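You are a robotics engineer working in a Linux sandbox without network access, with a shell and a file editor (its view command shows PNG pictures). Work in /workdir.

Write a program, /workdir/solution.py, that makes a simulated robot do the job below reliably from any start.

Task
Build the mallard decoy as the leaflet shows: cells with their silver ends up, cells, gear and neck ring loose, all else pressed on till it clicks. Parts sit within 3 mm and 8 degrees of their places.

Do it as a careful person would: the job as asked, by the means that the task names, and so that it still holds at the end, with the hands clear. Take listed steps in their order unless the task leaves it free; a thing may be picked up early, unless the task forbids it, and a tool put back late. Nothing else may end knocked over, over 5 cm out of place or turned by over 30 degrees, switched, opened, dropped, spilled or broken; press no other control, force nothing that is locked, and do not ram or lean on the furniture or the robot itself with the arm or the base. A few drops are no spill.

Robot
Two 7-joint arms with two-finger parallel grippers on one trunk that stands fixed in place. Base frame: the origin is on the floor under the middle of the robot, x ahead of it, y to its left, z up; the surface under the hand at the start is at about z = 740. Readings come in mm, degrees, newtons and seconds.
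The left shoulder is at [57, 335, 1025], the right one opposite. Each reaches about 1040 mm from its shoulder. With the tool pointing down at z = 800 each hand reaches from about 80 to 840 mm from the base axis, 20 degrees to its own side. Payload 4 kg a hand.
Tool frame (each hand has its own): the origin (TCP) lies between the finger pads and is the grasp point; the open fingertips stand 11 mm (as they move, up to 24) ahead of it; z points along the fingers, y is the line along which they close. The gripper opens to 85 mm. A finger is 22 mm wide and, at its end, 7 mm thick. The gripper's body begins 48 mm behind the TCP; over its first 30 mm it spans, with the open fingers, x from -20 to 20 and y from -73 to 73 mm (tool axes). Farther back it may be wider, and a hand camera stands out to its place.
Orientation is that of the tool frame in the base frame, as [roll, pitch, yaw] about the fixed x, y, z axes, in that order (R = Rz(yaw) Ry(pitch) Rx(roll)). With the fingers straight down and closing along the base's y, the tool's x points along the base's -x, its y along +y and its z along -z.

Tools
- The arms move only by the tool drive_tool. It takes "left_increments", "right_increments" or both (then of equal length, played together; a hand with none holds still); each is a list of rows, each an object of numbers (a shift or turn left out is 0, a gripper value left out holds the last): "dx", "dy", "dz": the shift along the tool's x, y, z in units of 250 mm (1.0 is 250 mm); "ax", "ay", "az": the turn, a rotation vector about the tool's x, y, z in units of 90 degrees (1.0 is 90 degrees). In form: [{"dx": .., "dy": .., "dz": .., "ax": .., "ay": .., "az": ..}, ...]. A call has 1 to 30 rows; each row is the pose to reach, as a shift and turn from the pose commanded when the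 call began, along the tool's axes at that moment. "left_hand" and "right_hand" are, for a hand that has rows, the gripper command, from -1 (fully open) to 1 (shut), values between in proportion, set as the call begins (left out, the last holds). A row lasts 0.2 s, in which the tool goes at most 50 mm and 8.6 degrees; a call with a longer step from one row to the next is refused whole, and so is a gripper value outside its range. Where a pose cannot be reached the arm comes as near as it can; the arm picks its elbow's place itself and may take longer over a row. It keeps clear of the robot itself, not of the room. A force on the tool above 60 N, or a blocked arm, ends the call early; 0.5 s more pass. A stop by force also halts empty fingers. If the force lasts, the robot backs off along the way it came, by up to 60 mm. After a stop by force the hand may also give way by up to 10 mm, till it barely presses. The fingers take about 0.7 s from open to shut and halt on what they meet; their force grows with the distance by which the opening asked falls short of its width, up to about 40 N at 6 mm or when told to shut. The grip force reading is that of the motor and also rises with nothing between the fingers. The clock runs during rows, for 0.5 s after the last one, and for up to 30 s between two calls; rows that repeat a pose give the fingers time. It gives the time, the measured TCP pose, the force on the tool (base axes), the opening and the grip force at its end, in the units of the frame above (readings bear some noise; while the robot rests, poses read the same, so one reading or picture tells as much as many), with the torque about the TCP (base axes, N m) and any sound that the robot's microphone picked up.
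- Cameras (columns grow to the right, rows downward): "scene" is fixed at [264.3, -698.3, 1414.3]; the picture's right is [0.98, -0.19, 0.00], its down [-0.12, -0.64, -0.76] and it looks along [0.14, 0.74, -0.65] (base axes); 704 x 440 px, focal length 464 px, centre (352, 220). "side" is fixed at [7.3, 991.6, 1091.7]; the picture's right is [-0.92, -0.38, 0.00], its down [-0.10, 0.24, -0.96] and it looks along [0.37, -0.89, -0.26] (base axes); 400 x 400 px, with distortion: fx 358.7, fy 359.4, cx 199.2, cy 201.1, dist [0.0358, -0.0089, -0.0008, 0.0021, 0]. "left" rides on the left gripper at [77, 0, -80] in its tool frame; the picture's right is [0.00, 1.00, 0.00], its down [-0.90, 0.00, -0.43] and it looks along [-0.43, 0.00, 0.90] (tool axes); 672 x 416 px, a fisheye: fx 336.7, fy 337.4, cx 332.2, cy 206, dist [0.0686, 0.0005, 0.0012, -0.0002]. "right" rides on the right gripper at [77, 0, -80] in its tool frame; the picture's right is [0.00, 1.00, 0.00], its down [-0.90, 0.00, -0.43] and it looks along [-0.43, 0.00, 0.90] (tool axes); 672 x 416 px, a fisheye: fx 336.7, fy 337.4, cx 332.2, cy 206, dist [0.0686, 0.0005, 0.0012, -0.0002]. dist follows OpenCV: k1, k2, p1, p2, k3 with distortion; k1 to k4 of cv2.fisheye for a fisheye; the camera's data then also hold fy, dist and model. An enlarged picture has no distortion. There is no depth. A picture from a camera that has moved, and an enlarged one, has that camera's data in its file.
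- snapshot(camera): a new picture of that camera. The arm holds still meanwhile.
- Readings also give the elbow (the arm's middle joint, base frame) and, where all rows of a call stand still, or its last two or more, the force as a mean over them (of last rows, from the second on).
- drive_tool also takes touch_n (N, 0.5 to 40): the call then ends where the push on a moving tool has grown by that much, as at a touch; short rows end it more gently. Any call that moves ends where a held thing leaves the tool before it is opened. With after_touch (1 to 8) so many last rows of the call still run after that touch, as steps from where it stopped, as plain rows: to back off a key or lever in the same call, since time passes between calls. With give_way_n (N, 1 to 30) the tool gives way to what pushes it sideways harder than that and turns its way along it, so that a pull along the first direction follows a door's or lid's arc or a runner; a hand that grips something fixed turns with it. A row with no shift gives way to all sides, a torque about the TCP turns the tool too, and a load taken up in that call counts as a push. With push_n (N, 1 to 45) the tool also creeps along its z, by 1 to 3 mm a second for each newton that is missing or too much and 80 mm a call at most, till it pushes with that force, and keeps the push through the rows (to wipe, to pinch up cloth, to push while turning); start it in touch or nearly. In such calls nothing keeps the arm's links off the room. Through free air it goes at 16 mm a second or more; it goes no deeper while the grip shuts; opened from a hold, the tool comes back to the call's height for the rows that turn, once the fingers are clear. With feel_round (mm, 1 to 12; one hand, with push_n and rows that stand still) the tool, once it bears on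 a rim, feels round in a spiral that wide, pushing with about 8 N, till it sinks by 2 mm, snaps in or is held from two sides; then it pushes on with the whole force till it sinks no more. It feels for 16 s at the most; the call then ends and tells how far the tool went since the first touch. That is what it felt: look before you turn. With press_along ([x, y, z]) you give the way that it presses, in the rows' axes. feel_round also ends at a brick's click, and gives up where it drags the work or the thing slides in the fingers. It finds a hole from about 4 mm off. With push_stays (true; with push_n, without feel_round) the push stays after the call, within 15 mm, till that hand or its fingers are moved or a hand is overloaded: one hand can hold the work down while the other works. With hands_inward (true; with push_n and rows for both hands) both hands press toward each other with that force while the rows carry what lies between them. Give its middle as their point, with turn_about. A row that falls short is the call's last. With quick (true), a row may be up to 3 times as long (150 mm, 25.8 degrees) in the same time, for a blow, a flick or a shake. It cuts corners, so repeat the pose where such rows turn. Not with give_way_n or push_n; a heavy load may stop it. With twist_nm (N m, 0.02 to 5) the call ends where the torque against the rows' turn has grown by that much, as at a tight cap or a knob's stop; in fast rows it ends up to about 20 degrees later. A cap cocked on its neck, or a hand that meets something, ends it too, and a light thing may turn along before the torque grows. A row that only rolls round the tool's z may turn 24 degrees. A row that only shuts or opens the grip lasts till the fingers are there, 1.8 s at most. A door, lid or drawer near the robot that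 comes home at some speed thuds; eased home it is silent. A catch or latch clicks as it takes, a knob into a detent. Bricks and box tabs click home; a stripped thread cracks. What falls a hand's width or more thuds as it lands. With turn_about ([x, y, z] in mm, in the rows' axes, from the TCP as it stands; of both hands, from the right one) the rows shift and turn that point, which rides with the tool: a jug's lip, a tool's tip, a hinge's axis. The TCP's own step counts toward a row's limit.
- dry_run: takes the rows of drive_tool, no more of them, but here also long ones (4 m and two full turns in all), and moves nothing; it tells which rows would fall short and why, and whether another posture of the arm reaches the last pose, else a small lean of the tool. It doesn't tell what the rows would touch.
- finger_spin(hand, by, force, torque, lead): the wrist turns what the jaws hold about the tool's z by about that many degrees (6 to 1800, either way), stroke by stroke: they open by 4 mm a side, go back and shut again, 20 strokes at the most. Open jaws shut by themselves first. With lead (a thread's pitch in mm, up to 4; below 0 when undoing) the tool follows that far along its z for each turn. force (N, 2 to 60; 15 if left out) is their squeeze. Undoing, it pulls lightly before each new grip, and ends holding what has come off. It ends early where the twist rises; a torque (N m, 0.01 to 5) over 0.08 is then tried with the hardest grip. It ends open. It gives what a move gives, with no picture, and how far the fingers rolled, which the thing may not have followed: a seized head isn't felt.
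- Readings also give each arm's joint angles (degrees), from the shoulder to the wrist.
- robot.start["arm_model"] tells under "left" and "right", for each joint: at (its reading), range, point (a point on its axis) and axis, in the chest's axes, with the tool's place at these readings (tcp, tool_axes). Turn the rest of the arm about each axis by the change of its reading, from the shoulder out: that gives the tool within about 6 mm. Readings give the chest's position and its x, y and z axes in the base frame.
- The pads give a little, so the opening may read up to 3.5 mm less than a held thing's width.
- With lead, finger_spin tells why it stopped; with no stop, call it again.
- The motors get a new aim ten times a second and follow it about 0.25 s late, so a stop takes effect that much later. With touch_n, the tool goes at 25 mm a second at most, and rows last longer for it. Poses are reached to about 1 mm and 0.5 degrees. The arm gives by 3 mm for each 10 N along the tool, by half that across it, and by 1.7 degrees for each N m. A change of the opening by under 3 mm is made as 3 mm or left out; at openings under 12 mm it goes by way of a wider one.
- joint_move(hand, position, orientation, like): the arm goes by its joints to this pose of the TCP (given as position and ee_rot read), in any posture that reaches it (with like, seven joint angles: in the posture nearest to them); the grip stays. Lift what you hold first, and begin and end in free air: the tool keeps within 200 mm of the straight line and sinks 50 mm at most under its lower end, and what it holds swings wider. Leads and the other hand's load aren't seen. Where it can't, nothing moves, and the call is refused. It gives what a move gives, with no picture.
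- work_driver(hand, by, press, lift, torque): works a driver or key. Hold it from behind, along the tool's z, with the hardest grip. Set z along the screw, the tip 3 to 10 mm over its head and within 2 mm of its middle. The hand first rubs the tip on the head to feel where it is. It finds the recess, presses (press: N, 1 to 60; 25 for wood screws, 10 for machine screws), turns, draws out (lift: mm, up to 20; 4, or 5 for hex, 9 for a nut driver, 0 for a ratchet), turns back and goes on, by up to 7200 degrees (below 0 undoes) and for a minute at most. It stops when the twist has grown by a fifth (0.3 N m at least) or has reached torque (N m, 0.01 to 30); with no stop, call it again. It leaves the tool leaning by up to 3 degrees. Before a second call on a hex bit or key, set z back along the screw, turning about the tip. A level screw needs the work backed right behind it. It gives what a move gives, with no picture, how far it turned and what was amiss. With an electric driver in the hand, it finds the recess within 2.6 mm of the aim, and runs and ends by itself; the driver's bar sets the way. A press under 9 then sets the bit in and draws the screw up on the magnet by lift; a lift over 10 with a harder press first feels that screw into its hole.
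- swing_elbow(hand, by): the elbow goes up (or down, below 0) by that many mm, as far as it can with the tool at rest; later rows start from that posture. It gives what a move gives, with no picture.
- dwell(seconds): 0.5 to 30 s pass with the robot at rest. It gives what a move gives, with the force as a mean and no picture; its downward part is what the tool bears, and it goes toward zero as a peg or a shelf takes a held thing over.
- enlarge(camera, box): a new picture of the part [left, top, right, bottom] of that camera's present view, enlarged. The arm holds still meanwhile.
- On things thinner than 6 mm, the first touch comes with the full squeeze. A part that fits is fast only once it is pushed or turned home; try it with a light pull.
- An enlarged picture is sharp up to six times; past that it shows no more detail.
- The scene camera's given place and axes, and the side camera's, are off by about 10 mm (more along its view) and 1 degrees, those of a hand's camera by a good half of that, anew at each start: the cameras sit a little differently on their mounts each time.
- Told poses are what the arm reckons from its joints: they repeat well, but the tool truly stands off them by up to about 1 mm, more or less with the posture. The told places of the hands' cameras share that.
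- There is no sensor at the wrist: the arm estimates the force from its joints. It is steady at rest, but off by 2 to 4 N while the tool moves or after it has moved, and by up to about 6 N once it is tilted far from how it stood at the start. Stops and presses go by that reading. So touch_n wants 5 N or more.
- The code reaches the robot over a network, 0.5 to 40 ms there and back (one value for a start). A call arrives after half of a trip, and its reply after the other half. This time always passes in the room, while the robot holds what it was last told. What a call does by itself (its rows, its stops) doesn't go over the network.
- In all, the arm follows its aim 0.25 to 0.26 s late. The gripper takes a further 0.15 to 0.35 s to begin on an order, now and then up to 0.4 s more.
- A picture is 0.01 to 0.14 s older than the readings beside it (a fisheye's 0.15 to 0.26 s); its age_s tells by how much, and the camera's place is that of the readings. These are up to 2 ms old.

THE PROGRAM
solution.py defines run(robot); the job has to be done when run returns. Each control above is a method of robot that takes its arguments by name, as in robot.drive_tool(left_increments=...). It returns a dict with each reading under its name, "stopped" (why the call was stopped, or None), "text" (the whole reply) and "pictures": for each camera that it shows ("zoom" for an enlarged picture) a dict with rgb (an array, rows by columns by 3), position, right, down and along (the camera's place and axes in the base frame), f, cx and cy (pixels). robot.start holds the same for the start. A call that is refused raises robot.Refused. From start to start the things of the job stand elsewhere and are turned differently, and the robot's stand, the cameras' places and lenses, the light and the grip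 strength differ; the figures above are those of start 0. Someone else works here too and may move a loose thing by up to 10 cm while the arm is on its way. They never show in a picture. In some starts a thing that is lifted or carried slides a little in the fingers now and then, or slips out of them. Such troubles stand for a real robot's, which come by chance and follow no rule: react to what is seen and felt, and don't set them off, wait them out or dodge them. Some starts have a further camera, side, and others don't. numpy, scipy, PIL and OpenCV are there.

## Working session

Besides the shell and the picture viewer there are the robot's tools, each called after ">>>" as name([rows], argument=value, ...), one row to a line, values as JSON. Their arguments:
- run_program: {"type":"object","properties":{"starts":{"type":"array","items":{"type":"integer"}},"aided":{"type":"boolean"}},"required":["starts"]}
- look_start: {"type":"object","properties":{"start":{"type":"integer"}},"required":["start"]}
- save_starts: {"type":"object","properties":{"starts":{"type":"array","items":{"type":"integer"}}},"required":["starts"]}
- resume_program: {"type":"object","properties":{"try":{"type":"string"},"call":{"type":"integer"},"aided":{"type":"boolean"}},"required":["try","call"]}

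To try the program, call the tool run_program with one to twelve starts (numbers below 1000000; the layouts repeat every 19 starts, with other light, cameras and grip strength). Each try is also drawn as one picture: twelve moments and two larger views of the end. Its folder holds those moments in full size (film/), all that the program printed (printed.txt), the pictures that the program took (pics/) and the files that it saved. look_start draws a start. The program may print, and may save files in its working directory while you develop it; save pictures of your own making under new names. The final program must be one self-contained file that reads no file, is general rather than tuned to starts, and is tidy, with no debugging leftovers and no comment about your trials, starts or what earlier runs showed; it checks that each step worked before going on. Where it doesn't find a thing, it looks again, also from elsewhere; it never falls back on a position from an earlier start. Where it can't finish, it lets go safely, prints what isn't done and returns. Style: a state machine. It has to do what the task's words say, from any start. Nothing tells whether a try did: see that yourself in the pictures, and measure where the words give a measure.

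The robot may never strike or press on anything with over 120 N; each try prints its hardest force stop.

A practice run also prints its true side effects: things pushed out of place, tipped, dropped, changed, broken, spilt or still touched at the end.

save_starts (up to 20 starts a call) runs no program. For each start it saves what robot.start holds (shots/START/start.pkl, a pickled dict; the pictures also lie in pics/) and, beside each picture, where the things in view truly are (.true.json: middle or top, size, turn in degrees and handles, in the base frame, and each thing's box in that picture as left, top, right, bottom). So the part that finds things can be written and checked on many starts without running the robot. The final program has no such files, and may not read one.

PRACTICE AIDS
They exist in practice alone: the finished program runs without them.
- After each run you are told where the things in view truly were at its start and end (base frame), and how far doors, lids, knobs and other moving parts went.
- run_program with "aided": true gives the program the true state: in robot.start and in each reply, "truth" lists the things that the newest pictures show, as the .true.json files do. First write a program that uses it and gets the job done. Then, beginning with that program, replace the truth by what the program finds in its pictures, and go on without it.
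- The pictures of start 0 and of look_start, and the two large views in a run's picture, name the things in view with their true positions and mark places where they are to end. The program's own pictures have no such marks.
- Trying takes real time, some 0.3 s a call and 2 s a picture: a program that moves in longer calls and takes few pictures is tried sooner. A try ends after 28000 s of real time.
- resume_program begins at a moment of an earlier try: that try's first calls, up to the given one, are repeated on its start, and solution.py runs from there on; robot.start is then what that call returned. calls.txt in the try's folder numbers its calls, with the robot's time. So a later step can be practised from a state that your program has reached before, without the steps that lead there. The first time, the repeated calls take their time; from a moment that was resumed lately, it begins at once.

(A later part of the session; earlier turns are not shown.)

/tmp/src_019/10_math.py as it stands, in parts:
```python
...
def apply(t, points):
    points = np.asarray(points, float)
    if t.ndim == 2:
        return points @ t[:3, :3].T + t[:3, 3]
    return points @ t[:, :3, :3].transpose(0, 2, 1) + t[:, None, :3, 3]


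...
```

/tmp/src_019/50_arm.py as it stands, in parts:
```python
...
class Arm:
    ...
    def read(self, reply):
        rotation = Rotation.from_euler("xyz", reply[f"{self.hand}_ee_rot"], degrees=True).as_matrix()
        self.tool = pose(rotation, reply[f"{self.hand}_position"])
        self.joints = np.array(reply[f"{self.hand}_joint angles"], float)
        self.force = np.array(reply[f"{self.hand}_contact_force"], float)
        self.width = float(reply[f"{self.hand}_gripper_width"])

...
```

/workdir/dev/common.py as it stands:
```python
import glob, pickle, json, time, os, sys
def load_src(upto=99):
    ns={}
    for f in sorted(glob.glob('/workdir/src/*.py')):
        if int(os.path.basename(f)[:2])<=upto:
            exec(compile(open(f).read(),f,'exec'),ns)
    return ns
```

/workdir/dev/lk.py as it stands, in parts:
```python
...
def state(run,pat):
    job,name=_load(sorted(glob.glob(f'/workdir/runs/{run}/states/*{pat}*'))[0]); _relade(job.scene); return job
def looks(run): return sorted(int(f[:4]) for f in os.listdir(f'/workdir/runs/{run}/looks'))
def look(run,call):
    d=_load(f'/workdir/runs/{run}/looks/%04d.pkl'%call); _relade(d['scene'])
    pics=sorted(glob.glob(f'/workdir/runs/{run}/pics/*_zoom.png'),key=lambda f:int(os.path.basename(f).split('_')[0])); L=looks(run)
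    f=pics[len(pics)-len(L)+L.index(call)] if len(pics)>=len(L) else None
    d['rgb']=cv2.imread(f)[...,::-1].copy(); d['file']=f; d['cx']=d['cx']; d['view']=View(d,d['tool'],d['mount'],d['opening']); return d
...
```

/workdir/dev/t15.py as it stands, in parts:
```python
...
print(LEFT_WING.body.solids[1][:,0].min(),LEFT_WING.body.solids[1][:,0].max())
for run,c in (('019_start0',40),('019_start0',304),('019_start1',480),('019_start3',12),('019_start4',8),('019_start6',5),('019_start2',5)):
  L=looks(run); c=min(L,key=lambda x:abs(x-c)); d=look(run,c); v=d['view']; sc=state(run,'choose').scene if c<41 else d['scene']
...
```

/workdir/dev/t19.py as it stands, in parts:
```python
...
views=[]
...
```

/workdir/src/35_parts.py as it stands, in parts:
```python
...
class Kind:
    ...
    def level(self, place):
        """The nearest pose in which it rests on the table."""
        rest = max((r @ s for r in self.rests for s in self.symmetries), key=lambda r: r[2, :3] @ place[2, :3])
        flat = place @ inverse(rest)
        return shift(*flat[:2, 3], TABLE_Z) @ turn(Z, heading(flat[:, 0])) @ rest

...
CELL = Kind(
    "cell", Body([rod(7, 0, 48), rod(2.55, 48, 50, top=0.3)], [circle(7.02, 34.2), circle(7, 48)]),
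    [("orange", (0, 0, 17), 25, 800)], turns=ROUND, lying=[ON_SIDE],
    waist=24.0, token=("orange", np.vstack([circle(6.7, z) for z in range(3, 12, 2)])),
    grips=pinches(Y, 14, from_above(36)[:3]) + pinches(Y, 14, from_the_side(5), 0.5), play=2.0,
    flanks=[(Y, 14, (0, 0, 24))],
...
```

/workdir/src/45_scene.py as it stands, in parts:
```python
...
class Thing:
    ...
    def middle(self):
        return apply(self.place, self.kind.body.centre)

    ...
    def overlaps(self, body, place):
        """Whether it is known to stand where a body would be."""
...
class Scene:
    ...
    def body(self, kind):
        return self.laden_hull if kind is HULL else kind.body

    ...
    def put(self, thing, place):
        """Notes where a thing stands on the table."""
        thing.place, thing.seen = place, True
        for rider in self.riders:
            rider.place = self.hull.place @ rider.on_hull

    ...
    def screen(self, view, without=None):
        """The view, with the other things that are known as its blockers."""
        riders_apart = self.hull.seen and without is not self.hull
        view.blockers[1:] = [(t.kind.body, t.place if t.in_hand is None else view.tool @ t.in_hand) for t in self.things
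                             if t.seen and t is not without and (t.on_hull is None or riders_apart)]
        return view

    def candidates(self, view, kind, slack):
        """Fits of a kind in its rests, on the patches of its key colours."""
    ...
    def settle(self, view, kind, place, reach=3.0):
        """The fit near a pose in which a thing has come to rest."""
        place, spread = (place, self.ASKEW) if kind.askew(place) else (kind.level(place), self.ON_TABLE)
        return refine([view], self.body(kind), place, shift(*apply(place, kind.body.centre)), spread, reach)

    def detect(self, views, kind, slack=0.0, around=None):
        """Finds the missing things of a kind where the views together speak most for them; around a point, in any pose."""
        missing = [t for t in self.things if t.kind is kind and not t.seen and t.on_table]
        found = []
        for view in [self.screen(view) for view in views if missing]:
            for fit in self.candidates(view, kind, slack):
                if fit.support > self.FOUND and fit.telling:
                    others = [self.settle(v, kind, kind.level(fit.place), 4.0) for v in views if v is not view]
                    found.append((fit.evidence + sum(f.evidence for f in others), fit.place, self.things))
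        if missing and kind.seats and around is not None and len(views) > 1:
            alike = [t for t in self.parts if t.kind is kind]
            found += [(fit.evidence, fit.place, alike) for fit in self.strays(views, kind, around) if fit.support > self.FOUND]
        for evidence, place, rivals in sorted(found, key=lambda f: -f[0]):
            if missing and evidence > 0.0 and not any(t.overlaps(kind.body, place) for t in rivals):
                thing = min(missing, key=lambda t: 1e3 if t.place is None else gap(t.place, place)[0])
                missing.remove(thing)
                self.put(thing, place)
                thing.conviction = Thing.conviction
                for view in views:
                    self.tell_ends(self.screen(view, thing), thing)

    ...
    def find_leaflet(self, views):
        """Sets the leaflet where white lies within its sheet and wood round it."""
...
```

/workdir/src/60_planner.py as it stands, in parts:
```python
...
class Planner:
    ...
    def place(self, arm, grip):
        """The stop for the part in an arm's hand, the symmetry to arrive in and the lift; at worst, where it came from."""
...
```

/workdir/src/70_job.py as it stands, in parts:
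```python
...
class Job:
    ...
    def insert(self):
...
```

```bash
cd /workdir && cat src/10_math.py src/20_kin.py src/30_shapes.py dev/wrap.py dev/x2.py dev/x0.py dev/t16.py dev/build.sh dev/sm.sh
```

```text
import math
from dataclasses import dataclass, replace
from functools import cached_property, lru_cache
from itertools import islice

import cv2
import numpy as np
from scipy import ndimage
from scipy.optimize import least_squares
from scipy.spatial import ConvexHull
from scipy.spatial.transform import Rotation

# ----------------------------------------------------------------------------
# Rigid transforms (mm, degrees)
# ----------------------------------------------------------------------------

X, Y, Z = np.eye(3)
HANDS = ("left", "right")
TABLE_Z = 740.0


def unit(v):
    v = np.asarray(v, float)
    return v / np.maximum(np.linalg.norm(v, axis=-1, keepdims=True), 1e-12)


def pose(rotation=np.eye(3), position=(0.0, 0.0, 0.0)):
    t = np.eye(4)
    t[:3, :3] = rotation
    t[:3, 3] = position
    return t


def shift(x=0.0, y=0.0, z=0.0):
    return pose(position=(x, y, z))


def turn(axis, degrees):
    return pose(cv2.Rodrigues(unit(axis) * math.radians(degrees))[0])


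def frame(y_axis, z_axis, position=(0.0, 0.0, 0.0)):
    """The frame with this z axis whose y axis is as near to y_axis as can be."""
    z_axis = unit(z_axis)
    x_axis = unit(np.cross(y_axis, z_axis))
    return pose(np.column_stack([x_axis, np.cross(z_axis, x_axis), z_axis]), position)


def inverse(t):
    return pose(t[:3, :3].T, -t[:3, :3].T @ t[:3, 3])


def apply(t, points):
    points = np.asarray(points, float)
    if t.ndim == 2:
        return points @ t[:3, :3].T + t[:3, 3]
    return points @ t[:, :3, :3].transpose(0, 2, 1) + t[:, None, :3, 3]


def to_step(t):
    """A transform as six numbers: its shift and its rotation vector in degrees."""
    return np.r_[t[:3, 3], Rotation.from_matrix(t[:3, :3]).as_rotvec(degrees=True)]


def from_step(step):
    return pose(cv2.Rodrigues(np.radians(np.asarray(step[3:], float)))[0], step[:3])


def gap(a, b):
    """The distance and the angle between two poses."""
    step = to_step(inverse(a) @ b)
    return np.linalg.norm(step[:3]), np.linalg.norm(step[3:])


def line(a, b, count):
    """That many poses on the straight way from a to b, without a."""
    step = to_step(inverse(a) @ b)
    return [a @ from_step(step * (i + 1) / count) for i in range(count)]


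def angle_between(a, b):
    return math.degrees(math.acos(np.clip(unit(a) @ unit(b), -1.0, 1.0)))


def heading(v):
    return math.degrees(math.atan2(v[1], v[0]))


def wrap(degrees):
    return (degrees + 180.0) % 360.0 - 180.0


# ----------------------------------------------------------------------------
# Kinematics of one arm (shoulder - elbow - wrist), for many postures at once
# ----------------------------------------------------------------------------


def rotations(axis, radians):
    k = np.cross(np.eye(3), axis)
    radians = np.asarray(radians)[..., None, None]
    return np.eye(3) + np.sin(radians) * k + (1.0 - np.cos(radians)) * (k @ k)


class Kinematics:
    SWIVELS = (0, -22, 22, -45, 45)
    MARGIN = np.array([10.0, 10.0, 10.0, 6.0, 10.0, 7.0, 8.0])

    def __init__(self, model, chest):
        self.limits = np.array(model["range"], float)
        self.axes = unit(model["axis"])
        self.points = apply(chest, model["point"])
        self.axes = self.axes @ chest[:3, :3].T
        self.tool = chest @ pose(np.array(model["tool_axes"]).T, model["tcp"])
        tools, points, axes = self.forward(-np.array([model["at"]], float))
        u, _, vt = np.linalg.svd(tools[0, :3, :3])
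        self.tool, self.points, self.axes = pose(u @ vt, tools[0, :3, 3]), points[0], axes[0]
        self.signs = np.sign([a[2 - i % 2] for i, a in enumerate(self.axes)])
        self.shoulder = np.r_[self.points[0, :2], self.points[1, 2]]
        self.upper = self.points[3, 2] - self.points[1, 2]
        self.lower = self.points[5, 2] - self.points[3, 2]
        self.hand_length = self.tool[2, 3] - self.points[5, 2]
        self.reach = self.upper + self.lower - 14.0

    def forward(self, q):
        """Tool poses, joint points and joint axes for rows of joint angles."""
        rot = np.tile(np.eye(3), (len(q), 1, 1))
        pos = np.zeros((len(q), 3))
        points, axes = [], []
        for i, (point, axis) in enumerate(zip(self.points, self.axes)):
            points.append(rot @ point + pos)
            axes.append(rot @ axis)
            rot = rot @ rotations(axis, np.radians(q[:, i]))
            pos = points[-1] - rot @ point
        tools = np.tile(np.eye(4), (len(q), 1, 1))
        tools[:, :3, :3] = rot @ self.tool[:3, :3]
        tools[:, :3, 3] = rot @ self.tool[:3, 3] + pos
        return tools, np.stack(points, 1), np.stack(axes, 1)

    def solve(self, targets):
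        """Postures [target, swivel, joint] with the elbow up, and their costs (inf: none)."""
        targets = np.asarray(targets).reshape(-1, 4, 4)
        count = len(self.SWIVELS)
        goals = np.repeat(targets, count, 0)
        swivel = np.radians(np.tile(self.SWIVELS, len(targets)))[:, None]
        wrist = goals[:, :3, 3] - self.hand_length * goals[:, :3, 2]
        span = wrist - self.shoulder
        reach = np.linalg.norm(span, axis=1, keepdims=True)
        line = span / reach
        lift = np.arccos(np.clip((self.upper ** 2 + reach ** 2 - self.lower ** 2)
                                 / (2 * self.upper * reach), -1.0, 0.999))
        side = unit(np.cross(Z, line))
        up = np.cross(line, side)
        upper = line * np.cos(lift) + np.sin(lift) * (up * np.cos(swivel) + side * np.sin(swivel))
        lower = unit(span - self.upper * upper)
        lean = np.where((upper[:, :2] * line[:, :2]).sum(1) < 0, -1.0, 1.0)
        a1 = np.arctan2(lean * upper[:, 1], lean * upper[:, 0])
        a2 = lean * np.arccos(np.clip(upper[:, 2], -1.0, 1.0))
        rot = rotations(Z, a1) @ rotations(Y, a2)
        local = np.einsum("nji,nj->ni", rot, lower)
        a3, a4 = np.arctan2(local[:, 1], local[:, 0]), np.arccos(np.clip(local[:, 2], -1.0, 1.0))
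        rot = rot @ rotations(Z, a3) @ rotations(Y, a4)
        hand = rot.transpose(0, 2, 1) @ goals[:, :3, :3] @ self.tool[:3, :3].T
        bend = np.where(hand[:, 0, 2] < -0.5 * np.abs(hand[:, 1, 2]), -1.0, 1.0)
        a5 = np.arctan2(bend * hand[:, 1, 2], bend * hand[:, 0, 2])
        a6 = bend * np.arccos(np.clip(hand[:, 2, 2], -1.0, 1.0))
        a7 = np.arctan2(bend * hand[:, 2, 1], -bend * hand[:, 2, 0])
        q = np.degrees(np.stack([a1, a2, a3, a4, a5, a6, a7], 1)) * self.signs
        slack = (np.minimum(q - self.limits[:, 0], self.limits[:, 1] - q) - self.MARGIN).min(1)
        cost = (np.degrees(swivel[:, 0]) / 35.0) ** 2 + (q[:, 2] / 110.0) ** 2
        cost += np.maximum(0.0, 15.0 - slack) / 10.0 + np.maximum(0.0, 25.0 - np.abs(q[:, 5])) / 8.0
        cost += np.maximum(0.0, reach[:, 0] - self.reach + 30.0) / 30.0
        elbow = self.shoulder + self.upper * upper
        at_trunk = (np.hypot(wrist[:, 0], wrist[:, 1]) < 200.0) | (np.hypot(elbow[:, 0], elbow[:, 1]) < 190.0)
        cost[(reach[:, 0] > self.reach) | (slack < 0.0) | at_trunk | (wrist[:, 0] < 100.0)] = np.inf
        return q.reshape(-1, count, 7), cost.reshape(-1, count)

    def within_reach(self, tools):
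        """The poses, drawn in toward the shoulder where the arm is too short for them."""
        span = tools[..., :3, 3] - self.hand_length * tools[..., :3, 2] - self.shoulder
        room = np.sqrt(np.maximum((self.reach - 2.0) ** 2 - span[..., 2:] ** 2, 0.0))
        excess = np.maximum(np.linalg.norm(span[..., :2], axis=-1, keepdims=True) - room, 0.0)
        tools = tools.copy()
        tools[..., :2, 3] -= excess * unit(span[..., :2])
        return tools


# ----------------------------------------------------------------------------
# Shapes: a body is a set of convex solids, with lines that show on their faces
# ----------------------------------------------------------------------------


def oval(a, b, z, at=(0.0, 0.0), sides=32, power=2.0):
    t = np.arange(sides) * 2 * np.pi / sides
    c, s = np.cos(t), np.sin(t)
    r = (np.abs(c) ** power + np.abs(s) ** power) ** (-1.0 / power)
    return np.column_stack([at[0] + a * r * c, at[1] + b * r * s, np.full(sides, float(z))])


def circle(r, z, at=(0.0, 0.0)):
    return oval(r, r, z, at)


def oblong(a, b, z, at=(0.0, 0.0), corner=0.0):
    """A rectangle with half sides a and b."""
    t = np.radians(np.linspace(0.0, 90.0, 5) if corner else np.zeros(1))
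    quarters = [(sx * (a - corner) + corner * np.cos(t + k * np.pi / 2),
                 sy * (b - corner) + corner * np.sin(t + k * np.pi / 2))
                for k, (sx, sy) in enumerate(((1, 1), (-1, 1), (-1, -1), (1, -1)))]
    x, y = np.concatenate(quarters, 1)
    return np.column_stack([at[0] + x, at[1] + y, np.full(len(x), float(z))])


def rod(r, low, high, at=(0.0, 0.0), top=0.0, bottom=0.0):
    """A cylinder with chamfers at its top and bottom."""
    rings = ((r - bottom, low), (r, low + bottom), (r, high - top), (r - top, high))
    return np.vstack([circle(radius, z, at) for radius, z in rings])


def peg(half, low, high, at, top):
    return np.vstack([oblong(half, half, low, at), oblong(half, half, high - top, at),
                      oblong(half - top, half - top, high, at)])


def brick(a, b, low, high, at=(0.0, 0.0), edge=0.0, corner=0.0):
    """A box with half sides a and b and with rounded edges."""
    corner = max(corner, edge)
    rings = []
    for t in np.radians((0.0, 45.0, 90.0) if edge else (0.0,)):
        inset, rise = edge * (1 - math.cos(t)), edge * (1 - math.sin(t))
        rings += [oblong(a - inset, b - inset, z, at, corner - inset + 1e-9 * bool(corner))
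                  for z in (low + rise, high - rise)]
    return np.vstack(rings)


def slab(corners, thickness, edge):
    """A plate on a convex outline in the x-y plane, with rounded edges."""
    ball = egg(edge, edge, edge, (0.0, 0.0, 0.0), sides=8)
    inner = [(x, y, z) for x, y in corners for z in (edge - thickness / 2, thickness / 2 - edge)]
    return (np.array(inner)[:, None] + ball).reshape(-1, 3)


def egg(a, b, c, centre, low=-90.0, high=90.0, sides=24, power=2.0):
    """An ellipsoid between two latitudes."""
    latitudes = np.radians(np.linspace(low, high, sides // 2 + 1))
    return np.vstack([oval(a * math.cos(t), b * math.cos(t), c * math.sin(t), sides=sides, power=power)
                      for t in latitudes]) + centre


def box(xs, ys, zs):
    return np.array([(x, y, z) for x in xs for y in ys for z in zs], float)


def skin(solids, pitch):
    """Points all over the surfaces of convex solids, about pitch apart."""
    points = []
    for solid in solids:
        triangles = solid[ConvexHull(solid).simplices]
        longest = np.linalg.norm(triangles - np.roll(triangles, 1, 1), axis=2).max(1)
        steps = np.ceil(longest / pitch).astype(int)
        for n in np.unique(steps):
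            i, j = np.triu_indices(n + 1)
            points.append((np.column_stack([i, j - i, n - j]) / n @ triangles[steps == n]).reshape(-1, 3))
    points = np.vstack([*solids, *points])
    voxels = np.floor(points / pitch).astype(np.int64) @ [1 << 40, 1 << 20, 1]
    return points[np.unique(voxels, return_index=True)[1]]


class Body:
    """The outlines of solids and the closed lines are traced in pictures; bulk only fills space."""

    def __init__(self, solids, lines=(), bulk=(), roughness=0.12):
        self.pieces, self.roughness = (solids, lines), roughness
        pieces = [np.asarray(p, float) for p in (*solids, *lines)]
        self.vertices = np.vstack(pieces) if pieces else np.zeros((0, 3))
        ends = np.cumsum([len(p) for p in pieces], dtype=int)
        loops = [np.arange(end - len(p), end) for p, end in zip(pieces, ends)]
        self.outlines, self.lines = loops[:len(solids)], loops[len(solids):]
        self.solids = [np.asarray(p, float) for p in (*solids, *bulk)]
        planes = [np.unique(ConvexHull(p).equations.round(5), axis=0) for p in self.solids]
        self.planes = np.vstack(planes).astype(np.float32)
        self.first_planes = np.cumsum([0] + [len(p) for p in planes[:-1]])
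        self.points = np.vstack(self.solids)
        self.centre = (self.points.min(0) + self.points.max(0)) / 2
        self.radius = np.linalg.norm(self.points - self.centre, axis=1).max()

    def carrying(self, loads):
        """This body with other bodies, at poses in its frame, as its bulk."""
        return Body(*self.pieces, [apply(place, solid) for body, place in loads for solid in body.solids])

    @cached_property
    def skin(self):
        return skin(self.solids, 1.3)

    @cached_property
    def cloud(self):
        return skin(self.solids, 8.0)

    def hides(self, eye, points, margin=-0.12):
        """Whether the body lies between the eye and each point (all in the body's frame)."""
        height = (self.planes[:, :3] @ eye + self.planes[:, 3] - margin).astype(np.float32)
        slope = (points - eye).astype(np.float32) @ self.planes[:, :3].T
        slope[slope == 0] = 1e-9
        crossing = -height / slope
        enter = np.maximum.reduceat(np.where(slope < 0, crossing, 0.0), self.first_planes, 1)
        leave = np.minimum.reduceat(np.where(slope > 0, crossing, 1.0), self.first_planes, 1)
        return (np.maximum(enter, 0.0) < np.minimum(leave, 1.0)).any(1)

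    def distance(self, points):
        """A lower bound of each point's distance from the body, below 0 inside it."""
        heights = points.astype(np.float32) @ self.planes[:, :3].T + self.planes[:, 3]
        return np.maximum.reduceat(heights, self.first_planes, 1).min(1)




# ======================= development wrapper (not part of the final file) =======================
import pickle, time, os, io, traceback, json
np.set_printoptions(precision=2, suppress=True, linewidth=220)
_LOG = open('log.txt', 'a'); _T0 = time.time(); _CPU0 = time.process_time()
def log(*a): print(*a, file=_LOG, flush=True)
_G = globals()
_KINDS = {k.name: k for k in (HULL, BLOCK, TIN, LEAFLET, *[k for s in STEPS for k in s])}
_IDS = {}
for _n, _k in _KINDS.items():
    _IDS[('kind', _n)] = _k; _IDS[('body', _n)] = _k.body
    for _i, _s in enumerate(_k.seats): _IDS[('seat', _n, _i)] = _s
for _n in ('Job', 'Arm', 'Scene', 'Thing', 'Stop', 'Grip', 'Kinematics', 'Fit'): _IDS[('class', _n)] = _G[_n]
_REV = {id(v): k for k, v in _IDS.items()}
class _P(pickle.Pickler):
    def persistent_id(self, o):
        if isinstance(o, _Spy): return ('robot',)
        if id(o) in _REV: return _REV[id(o)]
        if isinstance(o, (Body, View, Terrain)): return ('none',)
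class _U(pickle.Unpickler):
    robot = None
    def persistent_load(self, k): return self.robot if k == ('robot',) else None if k == ('none',) else _IDS[k]
def _dump(o, f):
    with open(f, 'wb') as h: _P(h).dump(o)
def _load(f, robot=None):
    u = _U(open(f, 'rb')); u.robot = robot; return u.load()
def _relade(scene):
    scene.laden_hull = HULL.body.carrying([(t.kind.body, t.on_hull) for t in scene.riders])
class _Spy:
    def __init__(self, robot, calls=0):
        self._r, self.calls, self.start, self.Refused, self.clock, self.truth = robot, calls, robot.start, robot.Refused, robot.start['clock'], None
    def __getattr__(self, name):
        f = getattr(self._r, name)
        def call(**k):
            try: r = f(**k)
            except self.Refused as e:
                log('   REFUSED', name, e); raise
            self.calls += 1; self.clock = r.get('clock', self.clock)
            if r.get('truth'): self.truth = r['truth']
            if name in ('drive_tool', 'joint_move'):
                h = k.get('hand') or ('left' if 'left_increments' in k else 'right')
                extra = [l for l in r['text'].split('\n') if not l.startswith(('left', 'right', 'clock', 'chest', 'stopped')) and l.strip()]
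                log('   %d %s %s n%d' % (self.calls, name[0], h[0], len(k.get(h + '_increments', ()))), 'T' if 'touch_n' in k else '', np.array(r[h + '_position']), 'F', np.array(r[h + '_contact_force']),
                    'w', r[h + '_gripper_width'], (r['stopped'] or '')[:90], [e[:160] for e in extra] or '')
            return r
        return call
_refine = refine
_last = {}
def _spyfit(name):
    f = getattr(Scene, name)
    def g(self, view, thing, *a):
        t = self.hull if name == 'follow_hull' else thing
        before = t.in_hand if name == 'follow_load' else t.place
        fits = []
        def r(*a, **k):
            fits.append(_refine(*a, **k)); return fits[-1]
        old = _G['refine']; _G['refine'] = r
        try: out = f(self, view, thing, *a)
        finally: _G['refine'] = old
        after = t.in_hand if name == 'follow_load' else t.place
        d = np.r_[after[:3, 3] - before[:3, 3], to_step(after @ inverse(before))[3:]]
        if name == 'follow_rider': d = to_step(inverse(_last['job'].stop.place @ _last['job'].goal) @ t.on_hull)
        log('    ', name, t.kind.name, out, d, ' '.join('%.2f/%.2f/%.0f' % (x.support, x.share, x.length) for x in fits[:4]))
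        return out
    setattr(Scene, name, g)
for _n in ('follow', 'follow_hull', 'follow_load', 'follow_rider'): _spyfit(_n)
_detect = Scene.detect
def _detect2(self, views, kind, slack=0.0, around=None):
    miss = [t for t in self.things if t.kind is kind and not t.seen and t.on_table]; t0 = time.process_time(); fits = []
    def tb(*a):
        fits.append(_tumble(*a)); return fits[-1]
    _G['tumble'] = tb
    _detect(self, views, kind, slack, around)
    if self.borders is not None:
        for t in miss:
            log('     DETECT', kind.name, t.seen, *(('askew' if kind.askew(t.place) else 'level', t.middle, 'up', t.place[2, :3], 'in hull', apply(inverse(self.hull.place), t.middle)) if t.seen else ()),
                'strays', ' '.join('%.2f/%.0f' % (f.support, f.evidence) for f in fits), 'cpu %.0f' % (time.process_time() - t0))
_tumble = tumble; Scene.detect = _detect2
_photo = Arm.photograph
def _photograph(self, point, radius):
    v = _photo(self, point, radius); job = _last['job']; os.makedirs('looks', exist_ok=True)
    _dump(dict(scene=job.scene, tool=v.tool, mount=self.mount, hand=self.hand, opening=round(self.width), f=v.focal, cx=v.middle[0] + .5, cy=v.middle[1] + .5,
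               state=_last['state'], part=job.part, point=point, stop=job.stop, goal=job.goal, truth=self.robot.truth), 'looks/%04d.pkl' % self.robot.calls)
    log('   %d look r%.0f' % (self.robot.calls, radius), point)
    return v
Arm.photograph = _photograph
_reckon = Arm.reckon
def _reckon2(self):
    d = (self.tool - self.aim)[:3, 3]; _reckon(self)
    if np.linalg.norm(d) > 1.3: log('     MISS', d)
Arm.reckon = _reckon2
_feel = Arm.feel
def _feel2(self, goal, *a, **k):
    out = _feel(self, goal, *a, **k); job = _last['job']
    if self.load is not None and job.stop is not None and _last['state'] not in ('carry', 'choose', 'grasp'):
        log('     felt: height %.1f' % job.height(), 'off', (self.tool - job.placing(0))[:2, 3])
    return out
Arm.feel = _feel2
_press = Arm.press
def _press2(self, *a, **k):
    out = _press(self, *a, **k); job = _last['job']
    log('     pressed', out, 'height %.1f' % job.height() if self.load is not None else '')
    return out
Arm.press = _press2
def run(robot):
    spy = _Spy(robot); name = 'survey'
    if robot.start['clock'] < 1: job = Job(spy)
    else:
        cands = [f for f in sorted(os.listdir(RESUME[0] + '/states')) if int(f[:4]) == RESUME[1]]
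        job, name = _load(RESUME[0] + '/states/' + cands[0], spy); spy.calls = RESUME[1]; _relade(job.scene); PATCH and PATCH(job, robot); log('resumed', cands[0])
    _last['job'] = job; os.makedirs('states', exist_ok=True); state = getattr(job, name); n = 0; t = time.process_time()
    try:
        while state is not None:
            name = _last['state'] = state.__name__; n += 1
            if HOOK: state = HOOK(job, state) or state; name = _last['state'] = state.__name__
            _dump((job, name), 'states/%04d_%03d_%s.pkl' % (spy.calls, n, name))
            log('%s %s call %d clock %.0f real %.0f cpu %.0f' % (name.upper(), job.part.kind.name if job.part else '', spy.calls, spy.clock, time.time() - _T0, time.process_time() - _CPU0),
                '%s w%d lean %.0f' % (job.arm.hand, job.grip.width, angle_between((job.part.place @ job.grip.tool)[:3, 2], -Z)) if name == 'approach' else
                'lift %.1f' % job.lift if name in ('insert', 'set_down') else '')
            state = state()
    except Exception:
        log(traceback.format_exc()); print(traceback.format_exc()[-700:])
    print('done', sum(p.seat is not None for p in job.scene.parts), 'attempts', [p.attempts for p in job.scene.parts], 'clock %.0f real %.0f cpu %.0f' % (spy.clock, time.time() - _T0, time.process_time() - _CPU0))
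RESUME = None
HOOK = None
PATCH = None
# dev only: lets parts fall on purpose, to practise the recovery
_rng = None; _dropped = {}
def HOOK(job, state):
    global _rng
    part, arm = job.part, job.arm
    if _rng is None: _rng = np.random.default_rng(int(abs(arm.tool[0, 3]) * 1000) + SEED)
    if part is not None and part.attempts > 9 and part.seat is None and state.__name__ == 'choose': return job.give_up
    if state.__name__ == 'carry' and id(part) not in _dropped and job.holding():
        _dropped[id(part)] = 1
        if _rng.random() > CHANCE.get(part.kind.name, 0.5): return
        spot = apply(job.scene.hull.place, (_rng.uniform(-125, 110), _rng.uniform(-60, 60), 0))
        tool = shift(*(spot - arm.tool[:3, 3])) @ arm.tool
        tool = arm.raised(tool, job.scene.terrain(), arm.cloud())
        if not arm.reaches(tool)[0]: log('HOOK out of reach'); return
        job.go(tool); log('HOOK drop', part.kind.name, apply(inverse(job.scene.hull.place), arm.tool[:3, 3]))
        arm.set_opening(min(arm.width + 20, 85)); arm.set_opening(0.0)
SEED = 1
CHANCE = {'cell': 0.6, 'cell lid': 1, 'motor': 1, 'receiver': 1, 'gear': 0.7, 'back': 0.5, 'neck ring': 0.5, 'tail': 1, 'head': 0.7, 'left wing': 0.7, 'right wing': 0.7}
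def HOOK(job, state):
    if job.part is not None and job.part.attempts > 8 and job.part.seat is None and state.__name__ == 'choose': return job.give_up
# replay of the inventory on logged survey views; laden hull detection on later views
import sys; sys.path.insert(0,'/workdir/dev')
from lk import *
import time
for run in sys.argv[1:]:
    job=state(run,'choose'); ref=job.scene; L=looks(run); n=int(os.path.basename(sorted(glob.glob(f'runs/{run}/states/*inventory*'))[0])[:4])
    D=[look(run,c) for c in L if c<=n]; views=[]
    for d in D:
        v=d['view']; v.camera=v.tool@[a for a in job.arms if a.hand==d['hand']][0].mount; views.append(v)
    sc=Scene(); t0=time.time(); sc.put(sc.hull,ref.hull.place); sc.find_leaflet(views)
    for kind in sorted({t.kind for t in sc.parts+sc.others},key=lambda k:-k.body.radius): sc.detect(views,kind)
    out=[]
    if os.environ.get('ALL'): print([(t.kind.name,t.middle.round().tolist(),round(t.place[2,2],1)) for t in sc.things if t.seen])
    for t in sc.things:
        if not t.seen: out.append(t.kind.name+' MISSING'); continue
        u=min((u for u in ref.things if u.kind is t.kind and u.place is not None),key=lambda u:np.linalg.norm(u.middle-t.middle),default=None)
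        if u is None: out.append(t.kind.name+' NEW'); continue
        e=np.linalg.norm(u.middle-t.middle); a=angle_between(u.place[:3,2],t.place[:3,2])
        if e>2 or a>5 or t.kind.token and t.kind is not CELL or t.kind.askew(t.place): out.append('%s %.0f %.0f c%.1f %s'%(t.kind.name,e,a,t.conviction,'ASKEW'*int(t.kind.askew(t.place))))
    print(run,'; '.join(out),'%.0fs'%(time.time()-t0),flush=True)
#!/bin/bash
# build.sh [extra.py]  -> solution.py with the dev wrapper; build.sh final -> without
cd /workdir
if [ "$1" = final ]; then cat src/*.py > solution.py; else cat src/*.py dev/wrap.py $1 > solution.py; fi
python -c "import ast;ast.parse(open('/workdir/solution.py').read())" && wc -l solution.py
#!/bin/bash
# sm.sh run : one line per part with its states and notable events
python3 - "$@" <<'P'
import sys,re
for run in sys.argv[1:]:
    print('==',run); cur=None; out=''; F=0
    for l in open(f'/workdir/runs/{run}/log.txt'):
        m=re.match(r'([A-Z_]+) (.*?) ?call (\d+) clock (\d+)(.*)',l)
        if m:
            st,part,call=m.group(1).lower(),m.group(2),m.group(3)
            if st=='choose': out+=' |'; continue
            if part!=cur or (part=='cell' and st=='approach' and 'check' in out.split('|')[-2]): print(out); out=f'{part}@{call}:'; cur=part
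            x=re.search(r'(left|right) w(\d+) lean (\d+)',l); y=re.search(r'lift (\S+)',l)
            out+=' '+({'approach':'A','grasp':'G','carry':'C','insert':'I','release':'R','check':'K','press':'P','set_down':'D'}.get(st,st.upper()+'@'+call))
            if x: out+=f'({x.group(1)[0]}{x.group(2)}/{x.group(3)})'
            if y and float(y.group(1)): out+='^%.0f'%float(y.group(1))
            state=st; continue
        m=re.search(r'F \[ *(\S+) +(\S+) +(\S+) *\]',l)
        if m:
            if 'heard' in l: out+=' %s@%.0fN'%(re.search(r"heard: ([^']*)",l).group(1)[:30],max(F,float(m.group(3))))
            F=float(m.group(3))
            if ' j ' in l[:12]: out+=' J'
            if 'stopped' in l and 'changed by as much' not in l: out+=' !'+l.split()[0]+l[l.index('stopped')+7:][:70].strip()
            elif 'stopped' in l and state not in ('insert','press','set_down','tow'): out+=' !touch'+l.split()[0]
        m=re.search(r'(felt:|pressed None) height (\S+)',l)
        if m and float(m.group(2))<40 and (m.group(1)!='felt:' or 'T' ): 
            if m.group(1)=='felt:': felt=m.group(2); n=out.rstrip(); out=re.sub(r' h[-\d.]+$','',n)+' h'+felt
            else: out+=' p'+m.group(2)
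        m=re.search(r'follow_(load|hull|rider) .* False',l)
        if m: out+=' no-'+m.group(1)
        m=re.search(r'follow_load .* True \[(.*?)\]',l)
        if m:
            v=[abs(float(a)) for a in m.group(1).split()]
            if max(v[:3])>2 or max(v[3:])>4: out+=' slid(%.0f,%.0f)'%(max(v[:3]),max(v[3:]))
        m=re.search(r'follow ([a-z ]*) True \[(.*?)\]',l)
        if m:
            v=[abs(float(a)) for a in m.group(2).split()]
            if max(v[:3])>8: out+=' moved(%s,%.0f)'%(m.group(1),max(v[:3]))
        m=re.search(r'DETECT (.*?) (True|False) (askew|level)?',l)
        if m: out+=' <%s%s>'%(m.group(3) or 'none', ' z%.0f up%.1f'%(float(re.findall(r'\[(.*?)\]',l)[2].split()[2]),float(re.findall(r'\[(.*?)\]',l)[1].split()[2])) if m.group(3) else '')
        if l.startswith('HOOK'): out+=' *'+l.split()[1]
        if 'REFUSED' in l or 'Error' in l: out+=' '+l.strip()[:100]
    print(out)
P
```

```bash
cd /workdir && cat dev/lk.py dev/t19.py && cat > dev/t20.py <<'E'
import sys; sys.path.insert(0,'/workdir/dev')
from lk import *
run='019_start1'
job=state(run,'choose'); ref=job.scene; L=looks(run); n=int(os.path.basename(sorted(glob.glob(f'runs/{run}/states/*inventory*'))[0])[:4])
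D=[look(run,c) for c in L if c<=n]; views=[]
for d in D:
    v=d['view']; v.camera=v.tool@[a for a in job.arms if a.hand==d['hand']][0].mount; views.append(v)
sc=Scene(); sc.put(sc.hull,ref.hull.place); sc.find_leaflet(views)
for kind in sorted({t.kind for t in sc.parts+sc.others},key=lambda k:-k.body.radius):
    if kind is CELL:
        for i,view in enumerate(views):
            sc.screen(view)
            for fit in sc.candidates(view,kind,0.0):
                m=apply(fit.place,kind.body.centre)
                if np.linalg.norm(m[:2]-[353,305])<40:
                    others=[sc.settle(sc.screen(v),kind,kind.level(fit.place),4.0) for v in views if v is not view]
                    print(i,m.round(),round(fit.place[2,2],1),'%.2f %.2f %.0f'%(fit.support,fit.share,fit.length),'%.0f'%fit.evidence,['%.0f'%f.evidence for f in others],[t.kind.name for t in sc.things if t.overlaps(kind.body,fit.place)])
    sc.detect(views,kind)
    print(kind.name,[t.middle.round().tolist() for t in sc.things if t.kind is kind and t.seen])
E
python dev/t20.py
```

```text
# helpers to replay looks: L=look(run,call) -> dict with view, scene
import sys; sys.path.insert(0,'/workdir/dev')
from common import *
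_ns=load_src(89); os.chdir('/tmp'); exec(compile(open('/workdir/dev/wrap.py').read().split('_refine = refine')[0],'wrap','exec'),_ns); os.chdir('/workdir'); globals().update(_ns)
np.set_printoptions(precision=2,suppress=True,linewidth=200)
_load=_ns['_load']; _relade=_ns['_relade']
def state(run,pat):
    job,name=_load(sorted(glob.glob(f'/workdir/runs/{run}/states/*{pat}*'))[0]); _relade(job.scene); return job
def looks(run): return sorted(int(f[:4]) for f in os.listdir(f'/workdir/runs/{run}/looks'))
def look(run,call):
    d=_load(f'/workdir/runs/{run}/looks/%04d.pkl'%call); _relade(d['scene'])
    pics=sorted(glob.glob(f'/workdir/runs/{run}/pics/*_zoom.png'),key=lambda f:int(os.path.basename(f).split('_')[0])); L=looks(run)
    f=pics[len(pics)-len(L)+L.index(call)] if len(pics)>=len(L) else None
    d['rgb']=cv2.imread(f)[...,::-1].copy(); d['file']=f; d['cx']=d['cx']; d['view']=View(d,d['tool'],d['mount'],d['opening']); return d
def overlay(view,items,n=1500,z=1.0,crop=False,draw=True):
    im=cv2.resize(view.rgb[...,::-1],None,fx=z,fy=z,interpolation=cv2.INTER_CUBIC); allp=[]
    for body,place in items:
        if not len(body.vertices): continue
        pts,nm,*_=trace(view,body,place,n)
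        for u,v in (view.project(pts)+.5)*z-.5:
            if draw: cv2.circle(im,(int(round(u)),int(round(v))),0,(255,0,255),-1)
            allp.append((u,v))
    if crop and allp:
        a=np.array(allp); c=(a.min(0)+a.max(0))/2; r=(a.max(0)-a.min(0)).max()/2+20
        im=cv2.getRectSubPix(im,(int(2*r),int(2*r)),tuple(c))
    return im
def sheet(ims,out='/workdir/view/a.png',cols=3,size=500):
    ims=[cv2.resize(i,(size,size),interpolation=cv2.INTER_AREA if i.shape[0]>size else cv2.INTER_CUBIC) for i in ims]
    while len(ims)%cols: ims.append(np.zeros_like(ims[0]))
    cv2.imwrite(out,np.vstack([np.hstack(ims[i:i+cols]) for i in range(0,len(ims),cols)]))
def whole(d,n=500):
    v,sc=d['view'],d['scene']; im=v.rgb[...,::-1].copy()
    for t in sc.things:
        if t.place is None or t is sc.leaflet: continue
        sc.screen(v,t); pts=trace(v,sc.body(t.kind),t.place if t.in_hand is None else v.tool@t.in_hand,n)[0]
        for u,w in v.project(pts): cv2.circle(im,(int(round(u)),int(round(w))),0,(255,0,255) if t.seen else (0,255,0),-1)
    return im
if __name__=='__main__':
    run=sys.argv[1]; ims=[]
    for c in sys.argv[2:]:
        d=look(run,abs(int(c))); im=whole(d) if int(c)>0 else d['rgb'][...,::-1].copy(); cv2.putText(im,'%s %s'%(c,d['state']),(4,20),0,.7,(255,0,0),2); ims.append(im)
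    sheet(ims,cols=min(len(ims),2 if len(ims)<=4 else 3),size=672 if len(ims)<=4 else 480)
import sys; sys.path.insert(0,'/workdir/dev')
from lk import *
run=sys.argv[1]; import lk; kind=lk._KINDS[sys.argv[2]]
job=state(run,'choose'); ref=job.scene; L=looks(run); n=int(os.path.basename(sorted(glob.glob(f'runs/{run}/states/*inventory*'))[0])[:4])
views=[]
for c in L:
    if c>n: break
    d=look(run,c); v=d['view']; v.camera=v.tool@[a for a in job.arms if a.hand==d['hand']][0].mount; views.append(v)
for t in ref.things:
    if t.kind is kind: t.seen=False
for v in views: ref.screen(v)
for i,v in enumerate(views):
    for f in ref.candidates(v,kind,0):
        if f.support>.48:
            o=[ref.settle(w,kind,kind.level(f.place),4.) for w in views if w is not v]
            print(i,apply(f.place,kind.body.centre).round(),'up%.0f'%f.place[2,2],'sup %.2f ev %.0f sc %.1f'%(f.support,f.evidence,v.scale(f.place[:3,3])),'sum %.0f'%(f.evidence+sum(g.evidence for g in o)),' '.join('%.2f'%g.support for g in o if g.length))
back [[499.0, 343.0, 777.0]]
drilled block [[285.0, 240.0, 750.0]]
left wing [[416.0, -331.0, 750.0]]
right wing [[581.0, -391.0, 751.0]]
head [[601.0, -157.0, 758.0]]
tin [[781.0, -561.0, 769.0], [821.0, -471.0, 770.0]]
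tail [[338.0, -551.0, 755.0]]
cell lid [[275.0, 447.0, 746.0]]
motor [[384.0, 376.0, 753.0]]
1 [353. 300. 765.] 1.0 0.97 0.30 57 29 ['37', '-0', '-0', '-0', '67', '-0', '-0', '-0', '-0'] []
1 [335. 300. 747.] -0.0 0.95 0.30 51 25 ['-12', '-0', '-0', '-0', '-36', '-0', '-0', '-0', '-0'] []
5 [353. 300. 765.] 1.0 0.93 0.50 141 68 ['37', '30', '-0', '-0', '-0', '-0', '-0', '-0', '-0'] []
5 [349. 317. 747.] 0.0 0.86 0.69 152 63 ['-31', '-22', '-0', '-0', '-0', '-0', '-0', '-0', '-0'] []
cell [[421.0, 197.0, 765.0], [455.0, 210.0, 765.0], [503.0, 199.0, 765.0], [349.0, 317.0, 747.0]]
receiver [[357.0, 160.0, 748.0]]
neck ring [[430.0, -493.0, 744.0]]
gear [[605.0, -34.0, 745.0]]
```

```bash
cd /workdir && python - <<'E'
import re
p='src/45_scene.py'; s=open(p).read()
old=s[s.index("                if fit.support > self.FOUND and fit.telling:\n                    others"):s.index("        if missing and kind.seats and around")]
new='''                if fit.support > self.FOUND:
                    fits = [fit] + [self.settle(v, kind, kind.level(fit.place), 4.0) for v in views if v is not view]
                    if fit.telling or sum(f.share for f in fits) > 0.7:
                        found.append((sum(f.evidence for f in fits), fit.place, self.things))
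'''
s=s.replace(old,new); open(p,'w').write(s)
E
python dev/t16.py 019_start1 019_start0 019_start2 & python dev/t16.py 019_start3 019_start4 019_start6; wait; dev/build.sh dev/x2.py
```

```text
019_start1 cell 110 90 c3.0 ; motor 0 0 c3.2 ; receiver 2 180 c1.7  32s
019_start3 motor 0 0 c0.7 ; receiver 0 0 c2.6  74s
019_start0 motor 0 0 c17.2 ; receiver 2 180 c2.2  54s
019_start4 motor 0 0 c3.0 ; receiver 0 0 c1.7  49s
019_start6 cell 2 0 c4.7 ; cell lid 3 0 c0.3 ; motor 0 0 c8.7 ; receiver 0 0 c0.3  34s
019_start2 motor 0 0 c1.4 ; receiver 2 180 c0.7  79s
2090 solution.py
```

>>> run_program(starts=[7,8,9], aided=true)

```text
start 7: the program ran to its end; ended at 585 s after 307 calls; force stops 0; side effects: none; picture: runs/020_start7/film.png
truly, at the start (base frame, mm): decoy hull middle [526.0, 39.0, 802.0], turned 89.0 degrees; orange cell middle [387.0, 523.0, 765.0], turned -179.0 degrees; orange cell middle [301.0, 510.0, 765.0], turned 163.0 degrees; orange cell middle [301.0, 56.0, 765.0], turned -142.0 degrees; orange cell middle [521.0, 209.0, 765.0], turned -178.0 degrees; red drive gear middle [343.0, 116.0, 744.0], turned 41.0 degrees; white neck ring middle [460.0, -284.0, 744.0], turned -72.0 degrees; yellow cell lid middle [418.0, 321.0, 746.0], turned 132.0 degrees; wing motor middle [561.0, 506.0, 753.0], turned 159.0 degrees; blue receiver middle [370.0, 446.0, 748.0], turned -45.0 degrees; decoy back middle [546.0, 333.0, 776.0], turned -87.0 degrees; green drake head middle [347.0, -77.0, 757.0], turned 83.0 degrees; decoy tail middle [378.0, -212.0, 755.0], turned 141.0 degrees; left decoy wing middle [391.0, -434.0, 750.0], turned -179.0 degrees; right decoy wing middle [571.0, -181.0, 750.0], turned 84.0 degrees; drilled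 block middle [335.0, 290.0, 751.0], turned -90.0 degrees
truly, at the end (base frame, mm): decoy hull middle [455.0, 144.0, 802.0], turned 84.0 degrees; orange cell middle [437.0, 124.0, 826.0], turned -116.0 degrees; orange cell middle [469.0, 121.0, 826.0], turned -131.0 degrees; orange cell middle [466.0, 95.0, 826.0], turned 32.0 degrees; orange cell middle [435.0, 98.0, 826.0], turned 145.0 degrees; red drive gear middle [343.0, 116.0, 744.0], turned 41.0 degrees; white neck ring middle [451.0, -285.0, 744.0], turned -78.0 degrees; yellow cell lid middle [394.0, 213.0, 754.0], turned 102.0 degrees; wing motor middle [561.0, 506.0, 753.0], turned 159.0 degrees; blue receiver middle [370.0, 446.0, 748.0], turned -45.0 degrees; decoy back middle [546.0, 333.0, 776.0], turned -87.0 degrees; green drake head middle [347.0, -77.0, 757.0], turned 83.0 degrees; decoy tail middle [378.0, -212.0, 755.0], turned 141.0 degrees; left decoy wing middle [391.0, -434.0, 750.0], turned -179.0 degrees; right decoy wing middle [571.0, -181.0, 750.0], turned 84.0 degrees; drilled block middle [335.0, 290.0, 751.0], turned -90.0 degrees
Not done: cell lid, motor, receiver, gear, back, neck ring, tail, head, left wing, right wing
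done 4 attempts [1, 2, 1, 7, 2, 0, 0, 0, 0, 0, 0, 0, 0, 0] clock 585 real 711 cpu 159

start 8: the program ran to its end; ended at 1467 s after 802 calls; force stops 0; side effects: none; picture: runs/020_start8/film.png
truly, at the start (base frame, mm): decoy hull middle [484.0, -56.0, 802.0], turned 179.0 degrees; orange cell middle [382.0, 290.0, 765.0], turned -106.0 degrees; orange cell middle [233.0, 291.0, 765.0], turned -79.0 degrees; orange cell middle [213.0, 110.0, 765.0], turned -57.0 degrees; orange cell middle [482.0, 256.0, 765.0], turned -35.0 degrees; red drive gear middle [299.0, 50.0, 744.0], turned 124.0 degrees; white neck ring middle [263.0, -70.0, 744.0], turned -54.0 degrees; yellow cell lid middle [264.0, 402.0, 746.0], turned -58.0 degrees; wing motor middle [546.0, 239.0, 753.0], turned 65.0 degrees; blue receiver middle [564.0, 327.0, 748.0], turned -35.0 degrees; decoy back middle [478.0, 112.0, 776.0], turned 179.0 degrees; green drake head middle [271.0, -302.0, 757.0], turned -71.0 degrees; decoy tail middle [479.0, -383.0, 755.0], turned 75.0 degrees; left decoy wing middle [413.0, -245.0, 750.0], turned 127.0 degrees; right decoy wing middle [661.0, -377.0, 750.0], turned -12.0 degrees; drilled block middle [285.0, 190.0, 751.0], turned -90.0 degrees
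truly, at the end (base frame, mm): decoy hull middle [517.0, 13.0, 802.0], turned 177.0 degrees; orange cell middle [564.0, -5.0, 826.0], turned -112.0 degrees; orange cell middle [539.0, 28.0, 826.0], turned -150.0 degrees; orange cell middle [566.0, 27.0, 826.0], turned 38.0 degrees; orange cell middle [537.0, -4.0, 826.0], turned -99.0 degrees; red drive gear middle [502.0, 14.0, 844.0], turned 50.0 degrees; white neck ring middle [409.0, 18.0, 845.0], turned 40.0 degrees; yellow cell lid middle [551.0, 11.0, 849.0], turned -3.0 degrees; wing motor middle [503.0, 14.0, 826.0], turned 26.0 degrees; blue receiver middle [470.0, 15.0, 821.0], turned 177.0 degrees; decoy back middle [527.0, 13.0, 862.0], turned -3.0 degrees; green drake head middle [390.0, 19.0, 882.0], turned 177.0 degrees; decoy tail middle [661.0, 6.0, 840.0], turned 177.0 degrees; left decoy wing middle [520.0, -127.0, 832.0], turned 178.0 degrees; right decoy wing middle [533.0, 152.0, 832.0], turned 177.0 degrees
done 14 attempts [1, 1, 1, 1, 2, 4, 3, 3, 1, 1, 5, 3, 3, 4] clock 1467 real 2069 cpu 519

start 9: the program ran to its end; ended at 662 s after 389 calls; force stops 0; side effects: none; picture: runs/020_start9/film.png
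truly, at the start (base frame, mm): decoy hull middle [543.0, -123.0, 802.0], turned -152.0 degrees; orange cell middle [477.0, 323.0, 765.0], turned -165.0 degrees; orange cell middle [493.0, 275.0, 765.0], turned -117.0 degrees; orange cell middle [411.0, 213.0, 765.0], turned -94.0 degrees; orange cell middle [337.0, -122.0, 765.0], turned 120.0 degrees; red drive gear middle [399.0, 355.0, 744.0], turned 65.0 degrees; white neck ring middle [337.0, -288.0, 744.0], turned 18.0 degrees; yellow cell lid middle [411.0, 125.0, 746.0], turned 117.0 degrees; wing motor middle [300.0, -43.0, 753.0], turned -30.0 degrees; blue receiver middle [424.0, 282.0, 748.0], turned -62.0 degrees; decoy back middle [603.0, 141.0, 776.0], turned 161.0 degrees; green drake head middle [316.0, -199.0, 757.0], turned 1.0 degrees; decoy tail middle [667.0, -315.0, 755.0], turned -155.0 degrees; left decoy wing middle [527.0, -354.0, 750.0], turned -60.0 degrees; right decoy wing middle [339.0, -442.0, 750.0], turned -55.0 degrees; drilled block middle [335.0, 190.0, 751.0], turned -90.0 degrees
truly, at the end (base frame, mm): decoy hull middle [543.0, -123.0, 802.0], turned -152.0 degrees; orange cell middle [570.0, -127.0, 826.0], turned -79.0 degrees; orange cell middle [577.0, -86.0, 826.0], turned -113.0 degrees; orange cell middle [593.0, -115.0, 826.0], turned 118.0 degrees; orange cell middle [554.0, -99.0, 826.0], turned 66.0 degrees; red drive gear middle [399.0, 355.0, 744.0], turned 65.0 degrees; white neck ring middle [337.0, -288.0, 744.0], turned 18.0 degrees; yellow cell lid middle [520.0, -265.0, 746.0], turned -107.0 degrees; wing motor middle [300.0, -43.0, 753.0], turned -30.0 degrees; blue receiver middle [424.0, 282.0, 748.0], turned -62.0 degrees; decoy back middle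 [603.0, 141.0, 776.0], turned 161.0 degrees; green drake head middle [316.0, -199.0, 757.0], turned 1.0 degrees; decoy tail middle [667.0, -315.0, 755.0], turned -155.0 degrees; left decoy wing middle [527.0, -354.0, 750.0], turned -60.0 degrees; right decoy wing middle [339.0, -442.0, 750.0], turned -55.0 degrees
Not done: cell lid, motor, receiver, gear, back, neck ring, tail, head, left wing, right wing
done 4 attempts [1, 3, 3, 3, 10, 0, 0, 0, 0, 0, 0, 0, 0, 0] clock 662 real 864 cpu 144
```

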